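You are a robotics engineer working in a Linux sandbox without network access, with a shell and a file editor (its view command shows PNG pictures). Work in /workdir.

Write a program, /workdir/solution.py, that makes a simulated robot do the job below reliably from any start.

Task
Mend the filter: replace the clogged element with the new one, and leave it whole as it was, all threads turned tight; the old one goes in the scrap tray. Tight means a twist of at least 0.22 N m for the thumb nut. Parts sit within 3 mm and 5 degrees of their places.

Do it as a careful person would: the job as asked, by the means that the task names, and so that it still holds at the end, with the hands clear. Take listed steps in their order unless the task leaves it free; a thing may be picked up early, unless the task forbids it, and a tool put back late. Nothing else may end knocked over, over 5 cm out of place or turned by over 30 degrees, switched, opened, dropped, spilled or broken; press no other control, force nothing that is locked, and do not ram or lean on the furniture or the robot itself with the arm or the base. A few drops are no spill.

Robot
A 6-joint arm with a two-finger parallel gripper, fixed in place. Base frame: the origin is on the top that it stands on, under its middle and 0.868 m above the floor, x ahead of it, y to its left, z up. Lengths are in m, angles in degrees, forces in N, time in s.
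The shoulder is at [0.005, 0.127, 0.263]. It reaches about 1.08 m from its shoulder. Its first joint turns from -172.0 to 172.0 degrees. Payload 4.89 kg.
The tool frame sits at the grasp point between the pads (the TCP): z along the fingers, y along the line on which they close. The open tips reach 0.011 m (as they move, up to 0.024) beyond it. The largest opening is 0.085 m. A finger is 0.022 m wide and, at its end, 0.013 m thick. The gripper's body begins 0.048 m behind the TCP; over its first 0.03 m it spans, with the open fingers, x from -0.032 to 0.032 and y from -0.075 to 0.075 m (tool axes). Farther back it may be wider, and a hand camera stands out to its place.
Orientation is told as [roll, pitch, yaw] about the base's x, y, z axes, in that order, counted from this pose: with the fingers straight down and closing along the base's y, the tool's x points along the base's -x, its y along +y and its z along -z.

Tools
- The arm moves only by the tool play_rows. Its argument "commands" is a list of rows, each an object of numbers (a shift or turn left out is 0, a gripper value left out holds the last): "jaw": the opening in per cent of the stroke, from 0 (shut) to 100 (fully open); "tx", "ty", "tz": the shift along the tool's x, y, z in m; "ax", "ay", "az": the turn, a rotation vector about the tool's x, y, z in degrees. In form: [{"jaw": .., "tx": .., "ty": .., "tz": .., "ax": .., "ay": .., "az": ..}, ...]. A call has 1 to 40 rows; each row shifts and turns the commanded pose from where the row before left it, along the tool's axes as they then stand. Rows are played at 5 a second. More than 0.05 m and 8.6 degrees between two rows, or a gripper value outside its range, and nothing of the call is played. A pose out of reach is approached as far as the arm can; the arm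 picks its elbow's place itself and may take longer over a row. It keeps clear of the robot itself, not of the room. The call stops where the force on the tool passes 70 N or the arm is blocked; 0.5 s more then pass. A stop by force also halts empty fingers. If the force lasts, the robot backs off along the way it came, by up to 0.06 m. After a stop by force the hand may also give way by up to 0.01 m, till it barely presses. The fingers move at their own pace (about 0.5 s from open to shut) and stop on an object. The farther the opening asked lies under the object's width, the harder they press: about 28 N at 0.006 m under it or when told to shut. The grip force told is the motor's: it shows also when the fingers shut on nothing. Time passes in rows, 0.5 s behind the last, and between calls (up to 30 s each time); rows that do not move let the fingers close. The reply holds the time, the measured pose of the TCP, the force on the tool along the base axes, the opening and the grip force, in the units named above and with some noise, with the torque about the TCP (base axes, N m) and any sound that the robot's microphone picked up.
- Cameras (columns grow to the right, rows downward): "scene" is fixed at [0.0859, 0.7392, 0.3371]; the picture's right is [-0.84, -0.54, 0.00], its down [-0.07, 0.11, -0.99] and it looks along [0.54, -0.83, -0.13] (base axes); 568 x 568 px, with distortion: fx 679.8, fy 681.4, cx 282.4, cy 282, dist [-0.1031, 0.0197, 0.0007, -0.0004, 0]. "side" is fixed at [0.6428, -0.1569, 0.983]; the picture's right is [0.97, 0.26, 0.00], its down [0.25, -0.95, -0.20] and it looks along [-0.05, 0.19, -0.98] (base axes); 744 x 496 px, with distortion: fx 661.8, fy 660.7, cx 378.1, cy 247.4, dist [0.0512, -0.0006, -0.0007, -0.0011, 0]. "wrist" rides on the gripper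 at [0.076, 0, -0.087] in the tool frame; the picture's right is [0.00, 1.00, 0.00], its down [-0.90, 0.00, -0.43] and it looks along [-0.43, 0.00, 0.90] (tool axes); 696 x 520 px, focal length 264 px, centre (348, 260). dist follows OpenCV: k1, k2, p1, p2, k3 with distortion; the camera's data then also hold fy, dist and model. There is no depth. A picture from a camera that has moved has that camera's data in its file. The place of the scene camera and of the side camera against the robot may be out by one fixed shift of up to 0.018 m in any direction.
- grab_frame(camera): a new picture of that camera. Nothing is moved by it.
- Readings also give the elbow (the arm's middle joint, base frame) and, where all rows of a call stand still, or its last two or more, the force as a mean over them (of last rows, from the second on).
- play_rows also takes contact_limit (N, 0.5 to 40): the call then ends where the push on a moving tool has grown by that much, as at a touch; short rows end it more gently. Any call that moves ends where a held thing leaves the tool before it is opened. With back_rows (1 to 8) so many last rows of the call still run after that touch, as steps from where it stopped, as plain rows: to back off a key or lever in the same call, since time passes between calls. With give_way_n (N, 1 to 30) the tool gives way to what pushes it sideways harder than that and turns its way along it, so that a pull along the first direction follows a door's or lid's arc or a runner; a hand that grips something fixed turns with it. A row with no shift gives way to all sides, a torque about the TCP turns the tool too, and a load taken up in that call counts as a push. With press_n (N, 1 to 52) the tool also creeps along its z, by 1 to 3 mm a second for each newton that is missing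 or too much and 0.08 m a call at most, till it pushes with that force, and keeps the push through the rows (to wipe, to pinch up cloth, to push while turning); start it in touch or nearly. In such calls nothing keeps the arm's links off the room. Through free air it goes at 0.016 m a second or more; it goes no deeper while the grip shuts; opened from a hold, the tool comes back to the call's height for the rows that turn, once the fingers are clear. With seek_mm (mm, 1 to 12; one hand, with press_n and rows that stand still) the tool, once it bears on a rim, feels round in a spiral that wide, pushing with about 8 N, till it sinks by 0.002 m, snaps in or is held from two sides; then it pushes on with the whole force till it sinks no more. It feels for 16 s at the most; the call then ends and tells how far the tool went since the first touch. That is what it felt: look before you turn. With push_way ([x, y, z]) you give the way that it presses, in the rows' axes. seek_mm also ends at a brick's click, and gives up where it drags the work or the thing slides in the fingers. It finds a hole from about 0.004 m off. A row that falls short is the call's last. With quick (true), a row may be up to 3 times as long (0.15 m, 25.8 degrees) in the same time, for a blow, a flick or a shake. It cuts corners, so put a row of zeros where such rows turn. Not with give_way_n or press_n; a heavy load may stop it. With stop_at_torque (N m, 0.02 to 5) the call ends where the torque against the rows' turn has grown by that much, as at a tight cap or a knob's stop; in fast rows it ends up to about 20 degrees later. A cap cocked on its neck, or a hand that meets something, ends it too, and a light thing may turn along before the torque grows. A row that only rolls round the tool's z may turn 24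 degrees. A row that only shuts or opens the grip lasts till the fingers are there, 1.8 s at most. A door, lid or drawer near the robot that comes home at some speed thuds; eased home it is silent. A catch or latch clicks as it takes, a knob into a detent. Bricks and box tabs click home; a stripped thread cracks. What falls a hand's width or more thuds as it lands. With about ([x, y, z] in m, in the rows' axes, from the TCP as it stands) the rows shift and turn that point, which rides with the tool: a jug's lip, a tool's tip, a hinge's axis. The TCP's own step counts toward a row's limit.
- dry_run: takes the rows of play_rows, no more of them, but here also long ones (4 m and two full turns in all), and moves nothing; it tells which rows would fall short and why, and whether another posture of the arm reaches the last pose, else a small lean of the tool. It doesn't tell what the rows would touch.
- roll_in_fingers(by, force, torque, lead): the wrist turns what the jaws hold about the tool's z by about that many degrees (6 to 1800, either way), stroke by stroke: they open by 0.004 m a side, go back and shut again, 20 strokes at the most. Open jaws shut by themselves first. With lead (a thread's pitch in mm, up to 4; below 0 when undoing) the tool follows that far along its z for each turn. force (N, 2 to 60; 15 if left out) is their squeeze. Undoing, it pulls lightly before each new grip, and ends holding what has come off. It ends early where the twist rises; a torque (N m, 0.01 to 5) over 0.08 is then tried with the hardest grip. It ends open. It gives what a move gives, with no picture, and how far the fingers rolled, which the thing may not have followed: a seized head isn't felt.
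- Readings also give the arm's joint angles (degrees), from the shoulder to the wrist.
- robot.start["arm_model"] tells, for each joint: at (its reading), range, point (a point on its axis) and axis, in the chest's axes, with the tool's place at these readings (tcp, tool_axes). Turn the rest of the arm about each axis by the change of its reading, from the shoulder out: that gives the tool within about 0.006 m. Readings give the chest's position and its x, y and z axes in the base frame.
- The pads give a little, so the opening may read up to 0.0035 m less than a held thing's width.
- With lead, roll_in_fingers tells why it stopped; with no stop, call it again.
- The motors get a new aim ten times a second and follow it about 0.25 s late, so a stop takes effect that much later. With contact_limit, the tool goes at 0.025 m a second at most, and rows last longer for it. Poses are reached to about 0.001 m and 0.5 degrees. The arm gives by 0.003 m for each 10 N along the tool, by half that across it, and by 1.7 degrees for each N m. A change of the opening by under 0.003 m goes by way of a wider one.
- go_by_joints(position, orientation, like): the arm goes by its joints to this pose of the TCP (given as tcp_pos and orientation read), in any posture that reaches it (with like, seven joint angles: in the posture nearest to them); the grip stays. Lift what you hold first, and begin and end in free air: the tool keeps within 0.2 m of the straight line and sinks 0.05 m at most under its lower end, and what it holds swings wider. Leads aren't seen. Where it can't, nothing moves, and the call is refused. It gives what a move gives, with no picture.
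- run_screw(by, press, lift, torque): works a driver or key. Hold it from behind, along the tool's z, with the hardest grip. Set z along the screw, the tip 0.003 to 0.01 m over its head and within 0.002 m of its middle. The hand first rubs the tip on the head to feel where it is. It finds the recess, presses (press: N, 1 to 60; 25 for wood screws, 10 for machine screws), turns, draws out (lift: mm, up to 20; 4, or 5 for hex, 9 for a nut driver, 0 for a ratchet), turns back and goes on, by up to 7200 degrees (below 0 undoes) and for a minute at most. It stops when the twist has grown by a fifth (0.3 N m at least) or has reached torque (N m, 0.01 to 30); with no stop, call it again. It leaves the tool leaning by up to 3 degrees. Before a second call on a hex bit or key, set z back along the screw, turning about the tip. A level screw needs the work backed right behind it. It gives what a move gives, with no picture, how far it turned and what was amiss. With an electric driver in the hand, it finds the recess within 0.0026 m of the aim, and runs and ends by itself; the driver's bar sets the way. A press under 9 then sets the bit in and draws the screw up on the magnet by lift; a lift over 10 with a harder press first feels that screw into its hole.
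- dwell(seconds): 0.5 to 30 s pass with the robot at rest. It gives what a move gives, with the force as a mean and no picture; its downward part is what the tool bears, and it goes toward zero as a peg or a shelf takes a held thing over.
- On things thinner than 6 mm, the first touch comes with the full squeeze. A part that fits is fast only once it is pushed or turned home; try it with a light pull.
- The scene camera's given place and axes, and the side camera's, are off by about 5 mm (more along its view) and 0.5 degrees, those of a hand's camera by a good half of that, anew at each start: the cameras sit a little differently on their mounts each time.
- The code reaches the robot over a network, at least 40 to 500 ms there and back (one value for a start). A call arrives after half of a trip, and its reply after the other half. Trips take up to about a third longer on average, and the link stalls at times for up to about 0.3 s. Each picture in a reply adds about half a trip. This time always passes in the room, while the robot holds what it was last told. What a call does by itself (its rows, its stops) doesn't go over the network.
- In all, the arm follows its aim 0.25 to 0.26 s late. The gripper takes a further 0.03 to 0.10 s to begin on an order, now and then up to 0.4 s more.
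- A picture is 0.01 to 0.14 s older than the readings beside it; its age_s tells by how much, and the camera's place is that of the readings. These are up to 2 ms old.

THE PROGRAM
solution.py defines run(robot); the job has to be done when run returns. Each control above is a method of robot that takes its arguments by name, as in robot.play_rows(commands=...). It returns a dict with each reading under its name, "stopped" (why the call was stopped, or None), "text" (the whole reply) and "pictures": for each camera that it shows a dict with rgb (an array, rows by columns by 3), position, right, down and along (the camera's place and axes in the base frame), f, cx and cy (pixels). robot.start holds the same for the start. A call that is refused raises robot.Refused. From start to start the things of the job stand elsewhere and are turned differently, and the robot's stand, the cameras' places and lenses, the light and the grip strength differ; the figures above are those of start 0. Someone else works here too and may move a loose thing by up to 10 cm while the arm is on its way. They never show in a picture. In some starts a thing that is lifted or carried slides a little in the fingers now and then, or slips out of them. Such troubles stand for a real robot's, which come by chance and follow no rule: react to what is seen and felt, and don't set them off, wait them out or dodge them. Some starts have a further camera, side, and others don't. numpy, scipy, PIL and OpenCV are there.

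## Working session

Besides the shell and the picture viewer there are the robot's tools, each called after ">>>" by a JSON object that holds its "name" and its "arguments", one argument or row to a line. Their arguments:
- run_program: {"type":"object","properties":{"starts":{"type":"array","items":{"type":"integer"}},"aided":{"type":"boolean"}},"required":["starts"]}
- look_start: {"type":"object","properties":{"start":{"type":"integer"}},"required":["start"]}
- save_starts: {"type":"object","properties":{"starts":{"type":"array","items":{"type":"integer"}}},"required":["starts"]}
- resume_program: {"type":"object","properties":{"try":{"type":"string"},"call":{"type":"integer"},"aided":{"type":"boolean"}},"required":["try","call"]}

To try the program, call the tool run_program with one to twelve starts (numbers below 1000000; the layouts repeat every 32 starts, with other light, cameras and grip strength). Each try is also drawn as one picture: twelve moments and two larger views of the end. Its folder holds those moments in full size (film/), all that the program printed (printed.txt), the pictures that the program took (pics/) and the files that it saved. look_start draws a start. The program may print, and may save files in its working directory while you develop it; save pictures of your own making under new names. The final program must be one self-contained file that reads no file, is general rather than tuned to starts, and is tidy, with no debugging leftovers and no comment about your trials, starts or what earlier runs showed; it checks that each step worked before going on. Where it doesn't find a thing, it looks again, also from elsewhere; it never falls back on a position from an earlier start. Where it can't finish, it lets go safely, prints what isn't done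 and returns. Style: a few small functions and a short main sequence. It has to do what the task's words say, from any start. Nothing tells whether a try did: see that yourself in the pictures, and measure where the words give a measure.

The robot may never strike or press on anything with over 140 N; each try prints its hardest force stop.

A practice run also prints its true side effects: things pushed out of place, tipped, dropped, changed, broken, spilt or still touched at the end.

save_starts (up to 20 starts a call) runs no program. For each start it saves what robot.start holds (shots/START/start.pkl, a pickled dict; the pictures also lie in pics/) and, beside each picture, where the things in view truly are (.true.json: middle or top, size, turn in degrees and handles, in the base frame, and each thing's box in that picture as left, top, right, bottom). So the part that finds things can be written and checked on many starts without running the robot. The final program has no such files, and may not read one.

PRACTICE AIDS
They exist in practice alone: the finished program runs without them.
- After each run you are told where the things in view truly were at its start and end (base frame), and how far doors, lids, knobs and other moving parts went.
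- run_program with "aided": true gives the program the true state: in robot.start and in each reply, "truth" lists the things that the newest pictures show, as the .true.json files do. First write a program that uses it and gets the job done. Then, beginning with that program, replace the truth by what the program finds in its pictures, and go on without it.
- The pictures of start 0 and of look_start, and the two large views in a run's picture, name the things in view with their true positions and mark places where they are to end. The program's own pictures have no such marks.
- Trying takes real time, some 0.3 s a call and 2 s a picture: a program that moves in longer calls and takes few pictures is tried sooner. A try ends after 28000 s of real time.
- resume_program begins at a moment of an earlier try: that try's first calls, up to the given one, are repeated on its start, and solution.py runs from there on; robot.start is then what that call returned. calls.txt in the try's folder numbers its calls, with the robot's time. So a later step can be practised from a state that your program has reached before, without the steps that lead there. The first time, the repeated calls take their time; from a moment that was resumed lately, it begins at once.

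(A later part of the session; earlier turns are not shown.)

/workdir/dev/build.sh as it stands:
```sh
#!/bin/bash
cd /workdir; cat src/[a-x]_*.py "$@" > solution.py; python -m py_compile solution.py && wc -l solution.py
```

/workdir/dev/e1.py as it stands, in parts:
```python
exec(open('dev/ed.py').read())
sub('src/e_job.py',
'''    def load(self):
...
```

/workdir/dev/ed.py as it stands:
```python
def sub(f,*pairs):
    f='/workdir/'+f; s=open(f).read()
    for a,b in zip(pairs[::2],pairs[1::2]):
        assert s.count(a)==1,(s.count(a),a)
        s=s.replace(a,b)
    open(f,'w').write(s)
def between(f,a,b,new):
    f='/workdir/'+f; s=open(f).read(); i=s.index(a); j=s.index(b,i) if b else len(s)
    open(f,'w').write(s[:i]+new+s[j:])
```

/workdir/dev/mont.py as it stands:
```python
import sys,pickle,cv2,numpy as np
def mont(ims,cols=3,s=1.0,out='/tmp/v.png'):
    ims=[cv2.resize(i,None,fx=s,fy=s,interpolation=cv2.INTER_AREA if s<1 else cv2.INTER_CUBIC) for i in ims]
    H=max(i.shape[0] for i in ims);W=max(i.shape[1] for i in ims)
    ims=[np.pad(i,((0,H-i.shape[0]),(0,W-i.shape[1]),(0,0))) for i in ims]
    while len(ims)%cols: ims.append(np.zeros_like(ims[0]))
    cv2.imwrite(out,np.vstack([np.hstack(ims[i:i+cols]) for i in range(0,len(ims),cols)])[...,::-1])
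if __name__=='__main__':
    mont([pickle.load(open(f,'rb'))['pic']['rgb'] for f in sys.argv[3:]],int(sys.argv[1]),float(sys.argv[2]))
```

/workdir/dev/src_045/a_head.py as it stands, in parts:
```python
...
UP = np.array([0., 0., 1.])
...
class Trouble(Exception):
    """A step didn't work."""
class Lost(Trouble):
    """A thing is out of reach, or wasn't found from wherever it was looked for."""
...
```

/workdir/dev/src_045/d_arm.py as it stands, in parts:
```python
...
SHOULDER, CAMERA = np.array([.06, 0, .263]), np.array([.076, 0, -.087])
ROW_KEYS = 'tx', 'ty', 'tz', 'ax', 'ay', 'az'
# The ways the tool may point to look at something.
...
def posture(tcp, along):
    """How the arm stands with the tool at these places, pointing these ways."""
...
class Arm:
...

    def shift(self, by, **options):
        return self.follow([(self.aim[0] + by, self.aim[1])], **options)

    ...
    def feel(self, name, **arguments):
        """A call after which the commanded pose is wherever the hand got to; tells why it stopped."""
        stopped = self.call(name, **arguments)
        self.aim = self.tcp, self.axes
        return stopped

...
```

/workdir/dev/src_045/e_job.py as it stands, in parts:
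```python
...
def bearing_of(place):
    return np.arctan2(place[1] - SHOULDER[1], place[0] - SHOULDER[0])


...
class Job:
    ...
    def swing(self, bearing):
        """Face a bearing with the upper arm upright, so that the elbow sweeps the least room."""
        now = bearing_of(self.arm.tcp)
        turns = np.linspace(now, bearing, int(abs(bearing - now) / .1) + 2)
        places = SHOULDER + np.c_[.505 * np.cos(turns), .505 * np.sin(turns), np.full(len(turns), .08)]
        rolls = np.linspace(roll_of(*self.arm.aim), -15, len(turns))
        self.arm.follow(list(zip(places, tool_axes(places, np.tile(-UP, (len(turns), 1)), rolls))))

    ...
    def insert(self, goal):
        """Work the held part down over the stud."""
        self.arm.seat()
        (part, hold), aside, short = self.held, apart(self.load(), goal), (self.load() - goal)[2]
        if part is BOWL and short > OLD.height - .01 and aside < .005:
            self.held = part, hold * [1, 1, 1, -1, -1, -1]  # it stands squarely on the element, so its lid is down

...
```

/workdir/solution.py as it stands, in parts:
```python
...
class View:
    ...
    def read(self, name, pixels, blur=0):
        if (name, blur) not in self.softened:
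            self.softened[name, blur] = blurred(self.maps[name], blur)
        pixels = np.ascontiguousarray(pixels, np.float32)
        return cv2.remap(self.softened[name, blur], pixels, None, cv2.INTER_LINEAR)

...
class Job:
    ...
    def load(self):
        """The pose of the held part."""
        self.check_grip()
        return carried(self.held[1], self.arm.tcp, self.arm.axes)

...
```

```bash
cd /workdir && python - <<'E'
import pickle,glob
for k in sorted(int(d.split('/')[1]) for d in glob.glob('shots/*')):
    if k>31:
        s=pickle.load(open(f'shots/{k}/start.pkl','rb')); print(k,k%32,s['tcp_pos'],s['joint angles'],s['elbow'])
E
grep -rl arm_model dev/*.py runs/00[2-5]*/solution.py | head; grep -rh -i "range" runs/00[2-4]*/printed.txt | cut -c1-1200 | head -3
```

```text
365 13 [0.3748, 0.1042, 0.4127] [-137.9, -90.0, 0.0, 93.4, 3.3, 90.0, -137.9] [0.3812, 0.2829, 0.2609]
1001 9 [0.4695, 0.3045, 0.3328] [21.3, 2.4, 0.0, 104.2, 106.6, 90.0, 21.3] [0.0747, 0.0135, 0.6911]
1003 11 [0.4501, 0.1496, 0.3218] [2.2, -10.7, 0.0, 118.1, 107.5, 90.0, 2.2] [-0.0195, 0.0041, 0.6794]
1005 13 [0.4985, -0.2542, 0.3739] [-45.4, 0.6, 0.0, 100.1, 100.7, 90.0, -45.4] [0.0689, 0.0024, 0.6861]
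1007 15 [0.5466, 0.1217, 0.3132] [-1.5, 2.0, 0.0, 107.8, 109.9, 90.0, -1.5] [0.0754, 0.0051, 0.6866]
1008 16 [0.5377, 0.1554, 0.4131] [2.7, -0.8, 0.0, 95.7, 95.0, 90.1, 2.6] [0.0531, 0.0079, 0.69]
1009 17 [0.6231, -0.1247, 0.376] [-25.9, 10.0, 0.0, 89.2, 99.2, 90.0, -25.9] [0.1287, -0.0266, 0.6807]
1010 18 [0.5573, -0.0568, 0.3879] [-21.9, -0.7, 0.0, 99.3, 98.6, 90.0, -21.9] [0.0571, 0.0086, 0.6891]
1013 21 [0.4529, 0.1391, 0.3217] [0.9, -10.7, 0.0, 118.1, 107.4, 90.0, 0.9] [-0.0177, 0.0085, 0.6783]
1014 22 [0.5489, -0.1131, 0.4059] [-28.4, -0.9, 0.0, 96.7, 95.9, 90.0, -28.4] [0.0596, 0.0086, 0.6897]
1021 29 [0.5841, 0.1153, 0.4082] [-2.0, 4.1, 0.0, 91.4, 95.4, 90.0, -1.9] [0.0892, 0.008, 0.6879]
1033 9 [0.5461, -0.0661, 0.343] [-23.6, -0.8, 0.0, 105.9, 105.1, 90.0, -23.6] [0.0551, 0.0103, 0.6897]
1035 11 [0.5407, -0.1418, 0.3785] [-32.0, -0.2, 0.0, 100.1, 99.8, 90.0, -32.0] [0.0607, 0.0087, 0.6891]
1037 13 [0.4626, -0.3151, 0.3843] [-53.2, 0.9, 0.0, 98.1, 99.0, 90.0, -53.2] [0.0669, -0.0032, 0.6881]
1039 15 [0.5577, -0.0603, 0.3922] [-22.5, -0.8, 0.0, 98.6, 97.9, 90.0, -22.5] [0.0559, 0.0069, 0.6849]
1040 16 [0.4036, 0.3444, 0.3417] [29.1, -1.2, 0.0, 106.6, 105.4, 90.0, 29.1] [0.0491, 0.0019, 0.6875]
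1041 17 [0.4639, -0.4281, 0.3262] [-59.9, 13.0, 0.0, 93.0, 106.0, 90.0, -59.9] [0.1158, -0.0786, 0.6769]
1069 13 [0.56, 0.0049, 0.3857] [-15.0, -0.7, 0.0, 99.5, 98.8, 90.0, -15.0] [0.0586, 0.0102, 0.6895]
1101 13 [0.5505, 0.1044, 0.2829] [-3.6, 3.6, 0.0, 111.0, 114.6, 90.0, -3.6] [0.0883, 0.0042, 0.6853]
1133 13 [0.55, -0.1129, 0.3816] [-28.5, -0.4, 0.0, 99.8, 99.4, 90.0, -28.5] [0.0586, 0.0092, 0.6879]
dev/p1.py
runs/004_start0/solution.py
{'at': [23.26, 10.21, 0.0, 96.86, 107.05, 89.95, 23.26], 'range': [[-170.0, 170.0], [-95.0, 112.0], [0.0, 0.0], [2.0, 164.0], [-66.0, 273.0], [-170.0, 170.0], [-175.0, 175.0]], 'point': [[0.06, 0.0, 0.0], [0.0055, 0.1268, 0.0], [0.0055, 0.1268, 0.0], [0.1265, 0.0362, 0.4183], [0.4707, 0.1842, 0.3032], [0.4206, 0.3009, 0.3032], [0.5124, 0.3404, 0.2031]], 'axis': [[0.0, 0.0, 1.0], [-0.3949, 0.9187, 0.0], [0.0, 0.0, 0.0], [-0.3949, 0.9187, 0.0], [0.3949, -0.9187, 0.0], [-0.9187, -0.3949, 0.0005], [-0.0008, 0.0006, -1.0]], 'slides': [False, False, False, False, False, False, False], 'tcp': [0.5122, 0.3405, 0.0611], 'tool_axes': [[-1.0, 0.0, 0.0008], [0.0, 1.0, 0.0006], [-0.0008, 0.0006, -1.0]]}
```

```bash
cd /workdir && python - <<'E'
import sys; sys.path.insert(0,'dev')
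from ed import *
sub('src/d_arm.py',
"""    def shift(self, by, **options):
""","""    def face_forwards(self, goal):
        \"\"\"If the arm reaches over backwards: stretch it upright, turn it towards a place and bend it again.\"\"\"
        first, *_, last = self.reply['joint angles']
        if np.cos(np.radians(first - posture(self.tcp, self.axes[:, 2]).pan)) > .8:
            return
        for (pan, roll), bend in zip(np.linspace([first, last], [posture(goal, -UP).pan, 0], 4)[[0, 1, 2, 3, 3]],
                                     [25, 25, 25, 25, 100]):
            reach = [.1 + .392 * np.sin(np.radians(bend)), .134, .183 + .392 * np.cos(np.radians(bend))]
            tcp = SHOULDER + Rotation.from_euler('z', pan, degrees=True).apply(reach)
            stopped = self.feel('go_by_joints', position=tcp.tolist(), orientation=[0, 0, float(pan - roll)],
                                like=[float(pan), 0, 0, bend, bend, 90, float(roll)])
            if stopped:
                raise Trouble(stopped)

    def shift(self, by, **options):
""")
sub('src/e_job.py',
"""        now = bearing_of(self.arm.tcp)
""","""        self.arm.face_forwards(SHOULDER + .505 * np.array([np.cos(bearing), np.sin(bearing), 0]))
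        now = bearing_of(self.arm.tcp)
""")
E
dev/build.sh dev/harness.py
```

```text
1099 solution.py
```

>>> {"name": "run_program", "arguments": {
  "starts": [365]
}}

```text
start 365: the program ran to its end; ended at 134 s after 52 calls; force stops 0; side effects: none; picture: runs/048_start365/film.png
truly, at the start (base frame, m): element middle [1.011, 0.025, 0.027], turned -153.0 degrees; filter bowl middle [0.8, 0.015, 0.073], turned 0.0 degrees; thumb nut middle [0.8, 0.015, 0.116], turned 0.0 degrees; clogged element middle [0.8, 0.015, 0.067], turned 0.0 degrees; scrap tray top [0.63, 0.01, 0.004], turned 0.0 degrees; black plate middle [0.41, 0.25, 0.008], turned -2.0 degrees; black plate middle [0.335, 0.25, 0.008], turned 1.0 degrees; infeed tray middle [0.41, 0.25, 0.007], turned 0.0 degrees; black plate middle [0.484, 0.25, 0.008], turned 0.0 degrees
truly, at the end (base frame, m): element middle [1.011, 0.025, 0.027], turned -153.0 degrees; filter bowl middle [0.8, 0.015, 0.073], turned 0.0 degrees; thumb nut middle [0.8, 0.015, 0.116], turned 0.0 degrees; clogged element middle [0.8, 0.015, 0.067], turned 0.0 degrees; scrap tray top [0.63, 0.01, 0.004], turned 0.0 degrees
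Trying again: it found no way there; nothing moved
Trying again: it found no way there; nothing moved
Trying again: it found no way there; nothing moved
Trying again: it found no way there; nothing moved
Trying again: it found no way there; nothing moved
Trying again: it found no way there; nothing moved
Trying again: it found no way there; nothing moved
Trying again: it found no way there; nothing moved
Trying again: it found no way there; nothing moved
Trying again: it found no way there; nothing moved
Trying again: it found no way there; nothing moved
Trying again: it found no way there; nothing moved
Stopped: too many attempts. Not done: finding the things, taking the nut off, taking the bowl off, scrapping the clogged element, fitting the new element, fitting the bowl, fitting and tightening the nut, checking the scrap tray
```

```bash
cd /workdir && cp dev/final_045.py solution.py; grep -E 'LEANT|HARDEST|Traceback' runs/047_*/log.txt; head -16 runs/047_start365/log.txt | sed -E "s/\{'position.*like/like/" | cut -c1-220
```

```text
grep: runs/047_*/log.txt: No such file or directory
head: cannot open 'runs/047_start365/log.txt' for reading: No such file or directory
```

```bash
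cd /workdir && head -12 runs/048_start365/log.txt | cut -c1-330; head -8 runs/048_start365/calls.txt
```

```text
 1 dwel {'seconds': 0.5} 0 t 1.1 [0.3748, 0.1042, 0.4127] [-0.1, 0.1, 0.0] F [0.5, 0.9, 0.8] 0.01 gap 0.0851 j [-137.9, -90.0, -137.9]   
FIT spot_filter filter [] [0.798, -0.004] 0.41 
FIT spot_filter filter [] [0.789, 0.018] 0.57 
FIT spot_filter filter [] [0.797, 0.013] 0.37 
TROUBLE in find_filter it found no way there; nothing moved
TROUBLE in survey it found no way there; nothing moved
 2 play  2 t 7.8 [0.3748, 0.1042, 0.4127] [-0.1, 0.1, 0.0] F [-0.1, 0.3, -0.7] -0.02 gap 0.0851 j [-137.9, -90.0, -137.9]   
 3 play  1 t 8.6 [0.3743, 0.1025, 0.4322] [-0.1, 0.2, 0.0] F [-0.5, 0.3, -0.5] 0.04 gap 0.0851 j [-138.0, -87.4, -138.0]   
 4 dwel {'seconds': 2} 0 t 11.2 [0.3743, 0.1024, 0.4321] [-0.1, 0.1, 0.0] F [0.4, 0.3, 0.4] 0.02 gap 0.0851 j [-138.0, -87.4, -138.0]   
FIT spot_filter filter [] [0.798, -0.004] 0.41 
FIT spot_filter filter [] [0.789, 0.018] 0.57 
FIT spot_filter filter [] [0.797, 0.013] 0.37 
1 1.1 s dwell
2 7.8 s play_rows
3 8.6 s play_rows
4 11.2 s dwell
5 18.5 s play_rows
6 19.3 s play_rows
7 21.9 s dwell
8 29.2 s play_rows
```

```bash
cd /workdir && cat > dev/flip.py <<'E'


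def fk(pan, lift, bend):
    a, b = np.radians([lift, lift + bend])
    return SHOULDER + Rotation.from_euler('z', pan, degrees=True).apply([.1 + .425 * np.sin(a) + .392 * np.sin(b), .134, .425 * np.cos(a) + .392 * np.cos(b) - .242])


def run(robot):
    def go(pan, lift, bend, roll):
        try:
            r = robot.go_by_joints(position=fk(pan, lift, bend).tolist(), orientation=[0, 0, pan - roll], like=[pan, lift, 0, bend, lift + bend, 90, roll])
            print((pan, lift, bend, roll), '->', r['time'], r['tcp_pos'], r['joint angles'], r['elbow'], r['stopped'], [l for l in r['text'].split('\n') if 'leant' in l or 'hardest' in l]); return True
        except robot.Refused as e:
            print((pan, lift, bend, roll), fk(pan, lift, bend).round(3), 'REFUSED', e)
    p, r = -137.9, -137.9
    for q in (p, -70, 80, r), (p, -50, 65, r), (p, -30, 50, r), (p, -10, 40, r), (p, 0, 35, r), (-100, 0, 35, -100), (-60, 0, 35, -60), (-15, 0, 35, -15), (-15, 0, 70, -15), (-15, 0, 100, -15):
        go(*q)
E
dev/build.sh dev/flip.py
```

```text
1045 solution.py
```

>>> {"name": "run_program", "arguments": {
  "starts": [365]
}}

```text
start 365: the program ran to its end; ended at 11 s after 10 calls; force stops 0; side effects: none; picture: runs/049_start365/film.png
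truly, at the start (base frame, m): element middle [1.011, 0.025, 0.027], turned -153.0 degrees; filter bowl middle [0.8, 0.015, 0.073], turned 0.0 degrees; thumb nut middle [0.8, 0.015, 0.116], turned 0.0 degrees; clogged element middle [0.8, 0.015, 0.067], turned 0.0 degrees; scrap tray top [0.63, 0.01, 0.004], turned 0.0 degrees; black plate middle [0.41, 0.25, 0.008], turned -2.0 degrees; black plate middle [0.335, 0.25, 0.008], turned 1.0 degrees; infeed tray middle [0.41, 0.25, 0.007], turned 0.0 degrees; black plate middle [0.484, 0.25, 0.008], turned 0.0 degrees
truly, at the end (base frame, m): element middle [1.011, 0.025, 0.027], turned -153.0 degrees; filter bowl middle [0.8, 0.015, 0.073], turned 0.0 degrees; thumb nut middle [0.8, 0.015, 0.116], turned 0.0 degrees; clogged element middle [0.8, 0.015, 0.067], turned 0.0 degrees; scrap tray top [0.63, 0.01, 0.004], turned 0.0 degrees; scrap tray middle [0.63, 0.01, 0.011], turned 0.0 degrees; engraved plate middle [0.615, 0.25, 0.008], turned 1.0 degrees
(-137.9, -70, 80, -137.9) -> 1.2 [0.3219, 0.0567, 0.5535] [-137.9, -70.0, 0.0, 80.0, 10.0, 90.0, -137.9] [0.3608, 0.263, 0.4069] None []
(-137.9, -50, 65, -137.9) -> 2.4 [0.2414, -0.016, 0.6728] [-138.0, -50.0, 0.0, 65.0, 14.9, 90.0, -138.0] [0.3059, 0.2139, 0.535] None []
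(-137.9, -30, 50, -137.9) -> 3.6 [0.1345, -0.1136, 0.7581] [-137.3, -29.9, 0.0, 50.2, 20.1, 90.0, -137.3] [0.2199, 0.1375, 0.6303] None []
(-137.9, -10, 40, -137.9) [-0.015 -0.248  0.779] REFUSED it found no way there; nothing moved
(-137.9, 0, 35, -137.9) [-0.091 -0.317  0.767] REFUSED it found no way there; nothing moved
(-100, 0, 35, -100) [ 0.136 -0.343  0.767] REFUSED it found no way there; nothing moved
(-60, 0, 35, -60) -> 6.3 [0.3402, -0.2137, 0.7675] [-59.8, 0.2, 0.0, 34.8, 34.9, 90.2, -59.8] [0.0692, 0.0015, 0.6872] None []
(-15, 0, 35, -15) -> 8.0 [0.4086, 0.047, 0.7682] [-14.8, 0.1, 0.0, 34.8, 34.9, 90.2, -14.8] [0.0618, 0.0069, 0.689] None []
(-15, 0, 70, -15) -> 9.6 [0.5477, 0.0079, 0.5797] [-15.0, 0.1, 0.0, 69.8, 69.7, 90.0, -15.0] [0.0618, 0.0069, 0.689] None []
(-15, 0, 100, -15) -> 11.1 [0.5636, 0.0044, 0.3794] [-15.0, 0.0, 0.0, 99.9, 99.9, 90.0, -15.0] [0.0613, 0.0101, 0.6888] None []
```

```bash
cd /workdir && cp dev/final_045.py solution.py
```

```text
(no output)
```

```bash
cd /workdir && sed -i 's/^    for q in .*/    for q in (-15, 0, 100, -15), (-15, 0, 35, -15), (-15, 0, 100, -15):/' dev/flip.py && dev/build.sh dev/flip.py
```

```text
1045 solution.py
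```

>>> {"name": "run_program", "arguments": {
  "starts": [365]
}}

```text
start 365: the program ran to its end; ended at 6 s after 3 calls; force stops 0; side effects: none; picture: runs/050_start365/film.png
truly, at the start (base frame, m): element middle [1.011, 0.025, 0.027], turned -153.0 degrees; filter bowl middle [0.8, 0.015, 0.073], turned 0.0 degrees; thumb nut middle [0.8, 0.015, 0.116], turned 0.0 degrees; clogged element middle [0.8, 0.015, 0.067], turned 0.0 degrees; scrap tray top [0.63, 0.01, 0.004], turned 0.0 degrees; black plate middle [0.41, 0.25, 0.008], turned -2.0 degrees; black plate middle [0.335, 0.25, 0.008], turned 1.0 degrees; infeed tray middle [0.41, 0.25, 0.007], turned 0.0 degrees; black plate middle [0.484, 0.25, 0.008], turned 0.0 degrees
truly, at the end (base frame, m): element middle [1.011, 0.025, 0.027], turned -153.0 degrees; filter bowl middle [0.8, 0.015, 0.073], turned 0.0 degrees; thumb nut middle [0.8, 0.015, 0.116], turned 0.0 degrees; clogged element middle [0.8, 0.015, 0.067], turned 0.0 degrees; scrap tray top [0.63, 0.01, 0.004], turned 0.0 degrees
(-15, 0, 100, -15) -> 2.2 [0.3284, 0.0902, 0.4503] [-130.7, -83.3, 0.0, 96.4, 11.0, 87.5, -136.4] [0.3394, 0.3154, 0.313] the arm was blocked (forearm on something outside); the commanded pose is now the measured one ['the forearm leant on something, up to 101 N', 'hardest press of base, trunk or arm so far: 79 N']
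(-15, 0, 35, -15) -> 4.2 [0.3291, 0.0933, 0.4671] [-130.5, -81.2, 0.0, 93.0, 10.5, 87.6, -134.6] [0.3384, 0.314, 0.3281] the arm was blocked (forearm on something outside); the commanded pose is now the measured one ['the forearm leant on something, up to 149 N', 'hardest press of base, trunk or arm so far: 129 N']
(-15, 0, 100, -15) -> 6.2 [0.3267, 0.09, 0.4783] [-130.6, -79.9, 0.0, 91.8, 10.9, 87.6, -134.4] [0.3389, 0.3131, 0.3404] the arm was blocked (forearm on something outside); the commanded pose is now the measured one ['the forearm leant on something, up to 59 N', 'hardest press of base, trunk or arm so far: 129 N']
```

```bash
cd /workdir && cp dev/final_045.py solution.py
```

```text
(no output)
```

```bash
cd /workdir && python - <<'E'
import sys; sys.path.insert(0,'dev')
from ed import *
between('src/d_arm.py',"    def face_forwards","    def shift(self, by",
'''    def face_forwards(self, bearing):
        """If the arm reaches over backwards: raise it where it stands, turn it round upright and bend it again."""
        first, *_, last = self.reply['joint angles']
        if np.cos(np.radians(first - posture(self.tcp, self.axes[:, 2]).pan)) > .8:
            return
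        ahead = float(np.degrees(bearing)) - 15
        for pan, lift, bend, roll in (first, -30, 50, last), (ahead, 0, 35, -15), (ahead, 0, 100, -15):
            slopes = np.radians([lift, lift + bend])
            reach = [np.sin(slopes) @ LINKS + .1, .134, np.cos(slopes) @ LINKS - .242]
            tcp = SHOULDER + Rotation.from_euler('z', pan, degrees=True).apply(reach)
            if self.feel('go_by_joints', position=tcp.tolist(), orientation=[0, 0, pan - roll],
                         like=[pan, lift, 0, bend, lift + bend, 90, roll]):
                raise Lost('the arm has no room to turn to the bench')

''')
sub('src/d_arm.py',"ROW_KEYS = ","LINKS = .425, .392  # the lengths of upper arm and forearm\nROW_KEYS = ")
sub('src/e_job.py',"face_forwards(SHOULDER + .505 * np.array([np.cos(bearing), np.sin(bearing), 0]))","face_forwards(bearing)")
E
dev/build.sh dev/harness.py
```

```text
1100 solution.py
```

>>> {"name": "run_program", "arguments": {
  "starts": [365]
}}

```text
start 365: the program ran to its end; ended at 766 s after 179 calls; force stops 0; side effects: none; picture: runs/051_start365/film.png
truly, at the start (base frame, m): element middle [1.011, 0.025, 0.027], turned -153.0 degrees; filter bowl middle [0.8, 0.015, 0.073], turned 0.0 degrees; thumb nut middle [0.8, 0.015, 0.116], turned 0.0 degrees; clogged element middle [0.8, 0.015, 0.067], turned 0.0 degrees; scrap tray top [0.63, 0.01, 0.004], turned 0.0 degrees; black plate middle [0.41, 0.25, 0.008], turned -2.0 degrees; black plate middle [0.335, 0.25, 0.008], turned 1.0 degrees; infeed tray middle [0.41, 0.25, 0.007], turned 0.0 degrees; black plate middle [0.484, 0.25, 0.008], turned 0.0 degrees
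truly, at the end (base frame, m): element middle [0.8, 0.015, 0.067], turned -167.0 degrees; filter bowl middle [0.801, 0.015, 0.073], turned 0.0 degrees; thumb nut middle [0.8, 0.015, 0.116], turned -40.0 degrees; clogged element middle [0.634, 0.013, 0.031], turned 0.0 degrees; scrap tray top [0.63, 0.01, 0.004], turned 0.0 degrees; scrap tray middle [0.63, 0.01, 0.011], turned 0.0 degrees; engraved plate middle [0.615, 0.25, 0.008], turned 1.0 degrees; outfeed tray middle [0.69, 0.25, 0.007], turned 0.0 degrees; black plate middle [0.484, 0.25, 0.008], turned 0.0 degrees; top tool cabinet drawer middle [0.785, 0.041, -0.169], slid to 0.0 (shut 0.0, open 0.375); black plate middle [0.41, 0.25, 0.008], turned -2.0 degrees; infeed tray middle [0.41, 0.25, 0.007], turned 0.0 degrees; chip brush middle [0.845, 0.275, 0.008], turned 90.0 degrees; black plate middle [0.335, 0.25, 0.008], turned 1.0 degrees
truly, parts that move: top tool cabinet drawer slides from 0 (shut) to 375 (open) mm: 0 at the start, 0 to 0 on the way, 0 at the end; second tool cabinet drawer slides from 0 (shut) to 375 (open) mm: 0 at the start, 0 to 0 on the way, 0 at the end; gauge lift lever turns from 0 (shut) to 50 (open) degrees: -0 at the start, -0 to -0 on the way, -0 at the end; gauge plunger slides from 0 (shut) to 26 (open) mm: -0 at the start, -0 to -0 on the way, -0 at the end; bench scale tare button slides from 0 (shut) to 2 (open) mm: -0 at the start, -0 to -0 on the way, -0 at the end
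The filter is mended.
```

```bash
cd /workdir && cp dev/final_045.py solution.py; r=$(ls -d runs/*_start365 | tail -1); echo $r; grep -E 'LEANT|HARDEST|Traceback' $r/log.txt; grep '^ ' $r/log.txt | head -6 | sed -E "s/\{'position.*like/like/" | cut -c1-200
```

```text
runs/051_start365
 1 dwel {'seconds': 0.5} 0 t 1.1 [0.3748, 0.1042, 0.4127] [-0.1, 0.1, 0.0] F [0.5, 0.9, 0.8] 0.01 gap 0.0851 j [-137.9, -90.0, -137.9]   
 2 go_b like': [-137.9, -30, 0, 50, 20, 90, -137.9]} 0 t 8.8 [0.1337, -0.1137, 0.7566] [0.0, 0.1, 0.0] F [-0.7, 0.6, -0.2] -0.01 gap 0.0851 j [-137.4, -29.9, -137.5]   
 3 go_b like': [-13.573845111409888, 0, 0, 35, 35, 90, -15]} 0 t 12.1 [0.4069, 0.0548, 0.7664] [0.1, 0.0, 1.2] F [0.1, -0.3, 0.0] 0.01 gap 0.0851 j [-13.5, -0.1, -14.7]   
 4 go_b like': [-13.573845111409888, 0, 0, 100, 100, 90, -15]} 0 t 14.2 [0.5648, 0.0169, 0.3785] [0.2, 0.1, 1.3] F [0.5, 0.2, 0.3] 0.03 gap 0.0851 j [-13.6, 0.0, -14.8]   
 5 play  3 t 15.4 [0.5652, 0.012, 0.3422] [-0.2, 0.0, 1.0] F [-0.4, -0.1, -0.8] -0.01 gap 0.0851 j [-13.9, 1.1, -15.0]   
 7 play  2 t 19.0 [0.5632, 0.0105, 0.342] [-0.2, 0.1, 1.0] F [-0.6, 0.2, 0.2] -0.05 gap 0.0851 j [-14.0, 1.1, -15.0]   
```

>>> {"name": "save_starts", "arguments": {
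  "starts": [1161,1163,1165,1167,1168,1169,1170,1173,1174,1181,1193,1195,1197,1199,1200,1201,1202,1205,1206,1213]
}}

```text
shots/1161: start.pkl, pics/000_scene.true.json, pics/000_wrist.true.json, pics/000_side.true.json
shots/1163: start.pkl, pics/000_scene.true.json, pics/000_wrist.true.json, pics/000_side.true.json
shots/1165: start.pkl, pics/000_scene.true.json, pics/000_wrist.true.json, pics/000_side.true.json
shots/1167: start.pkl, pics/000_scene.true.json, pics/000_wrist.true.json, pics/000_side.true.json
shots/1168: start.pkl, pics/000_scene.true.json, pics/000_wrist.true.json, pics/000_side.true.json
shots/1169: start.pkl, pics/000_scene.true.json, pics/000_wrist.true.json, pics/000_side.true.json
shots/1170: start.pkl, pics/000_scene.true.json, pics/000_wrist.true.json, pics/000_side.true.json
shots/1173: start.pkl, pics/000_scene.true.json, pics/000_wrist.true.json, pics/000_side.true.json
shots/1174: start.pkl, pics/000_scene.true.json, pics/000_wrist.true.json, pics/000_side.true.json
shots/1181: start.pkl, pics/000_scene.true.json, pics/000_wrist.true.json, pics/000_side.true.json
shots/1193: start.pkl, pics/000_scene.true.json, pics/000_wrist.true.json, pics/000_side.true.json
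shots/1195: start.pkl, pics/000_scene.true.json, pics/000_wrist.true.json, pics/000_side.true.json
shots/1197: start.pkl, pics/000_scene.true.json, pics/000_wrist.true.json, pics/000_side.true.json
shots/1199: start.pkl, pics/000_scene.true.json, pics/000_wrist.true.json, pics/000_side.true.json
shots/1200: start.pkl, pics/000_scene.true.json, pics/000_wrist.true.json, pics/000_side.true.json
shots/1201: start.pkl, pics/000_scene.true.json, pics/000_wrist.true.json, pics/000_side.true.json
shots/1202: start.pkl, pics/000_scene.true.json, pics/000_wrist.true.json, pics/000_side.true.json
shots/1205: start.pkl, pics/000_scene.true.json, pics/000_wrist.true.json, pics/000_side.true.json
shots/1206: start.pkl, pics/000_scene.true.json, pics/000_wrist.true.json, pics/000_side.true.json
shots/1213: start.pkl, pics/000_scene.true.json, pics/000_wrist.true.json, pics/000_side.true.json
```

>>> {"name": "save_starts", "arguments": {
  "starts": [1217,1221,1222,1223,1236,1242,1243,1244,1246,1247,1216,1218,1219,1220,1224,1226,1228,1230,1240,1241]
}}

```text
shots/1217: start.pkl, pics/000_scene.true.json, pics/000_wrist.true.json, pics/000_side.true.json
shots/1221: start.pkl, pics/000_scene.true.json, pics/000_wrist.true.json, pics/000_side.true.json
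shots/1222: start.pkl, pics/000_scene.true.json, pics/000_wrist.true.json, pics/000_side.true.json
shots/1223: start.pkl, pics/000_scene.true.json, pics/000_wrist.true.json, pics/000_side.true.json
shots/1236: start.pkl, pics/000_scene.true.json, pics/000_wrist.true.json, pics/000_side.true.json
shots/1242: start.pkl, pics/000_scene.true.json, pics/000_wrist.true.json, pics/000_side.true.json
shots/1243: start.pkl, pics/000_scene.true.json, pics/000_wrist.true.json, pics/000_side.true.json
shots/1244: start.pkl, pics/000_scene.true.json, pics/000_wrist.true.json, pics/000_side.true.json
shots/1246: start.pkl, pics/000_scene.true.json, pics/000_wrist.true.json, pics/000_side.true.json
shots/1247: start.pkl, pics/000_scene.true.json, pics/000_wrist.true.json, pics/000_side.true.json
shots/1216: start.pkl, pics/000_scene.true.json, pics/000_wrist.true.json, pics/000_side.true.json
shots/1218: start.pkl, pics/000_scene.true.json, pics/000_wrist.true.json, pics/000_side.true.json
shots/1219: start.pkl, pics/000_scene.true.json, pics/000_wrist.true.json, pics/000_side.true.json
shots/1220: start.pkl, pics/000_scene.true.json, pics/000_wrist.true.json, pics/000_side.true.json
shots/1224: start.pkl, pics/000_scene.true.json, pics/000_wrist.true.json, pics/000_side.true.json
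shots/1226: start.pkl, pics/000_scene.true.json, pics/000_wrist.true.json, pics/000_side.true.json
shots/1228: start.pkl, pics/000_scene.true.json, pics/000_wrist.true.json, pics/000_side.true.json
shots/1230: start.pkl, pics/000_scene.true.json, pics/000_wrist.true.json, pics/000_side.true.json
shots/1240: start.pkl, pics/000_scene.true.json, pics/000_wrist.true.json, pics/000_side.true.json
shots/1241: start.pkl, pics/000_scene.true.json, pics/000_wrist.true.json, pics/000_side.true.json
```

```bash
cd /workdir && python - <<'E'
exec(open('dev/lib.py').read())
J=[];odd=[]
for k in sorted(int(d.split('/')[1]) for d in glob.glob('shots/*')):
    s=pickle.load(open(f'shots/{k}/start.pkl','rb')); j=s['joint angles']
    d=j[0]-posture(np.array(s['tcp_pos']),-UP).pan
    if abs(d)>3 or abs(j[5]-90)>3: odd.append((k,j))
    else: J.append(j)
print(len(J),np.min(J,0),np.max(J,0),odd)
E
rm -rf dev/src_051 && cp -r src dev/src_051 && dev/build.sh && cp solution.py dev/final_051.py && awk 'length>120' solution.py; grep -nE "open\(|pickle|log\(\'|truth" solution.py; sed -n '/^class Bench/,+1p' solution.py; grep -n -B3 '^class Bench' solution.py; python -m pyflakes solution.py 2>&1 | head
```

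```text
91 [-100.   -15.6    0.    84.4   95.    89.9 -100. ] [105.6  18.    0.  120.1 114.6  90.1 105.6] [(365, [-137.9, -90.0, 0.0, 93.4, 3.3, 90.0, -137.9])]
1029 solution.py
class Bench:
    """The bench around the filter in cells of 2 mm: how clear each is, and how near to the brink."""
320-    best = poses[signs.argmax()]
321-    return np.r_[at(best, pose[2]), best[3:]]
322-
323:class Bench:
python3.13: No module named pyflakes
```

```bash
cd /workdir && echo >> src/b_see.py && echo >> src/d_arm.py && dev/build.sh && python - <<'E'
import re
s=open('/workdir/solution.py').read()
print([m.group(2) for m in re.finditer(r'(\n+)(class \w+|def \w+|# -{10,} \w+)',s) if len(m.group(1))!=3], s[-40:].encode())
E
rm -rf dev/src_052 && cp -r src dev/src_052 && cp solution.py dev/final_052.py
```

```text
1031 solution.py
['def blurred'] b"go()\n    print('The filter is mended.')\n"
```

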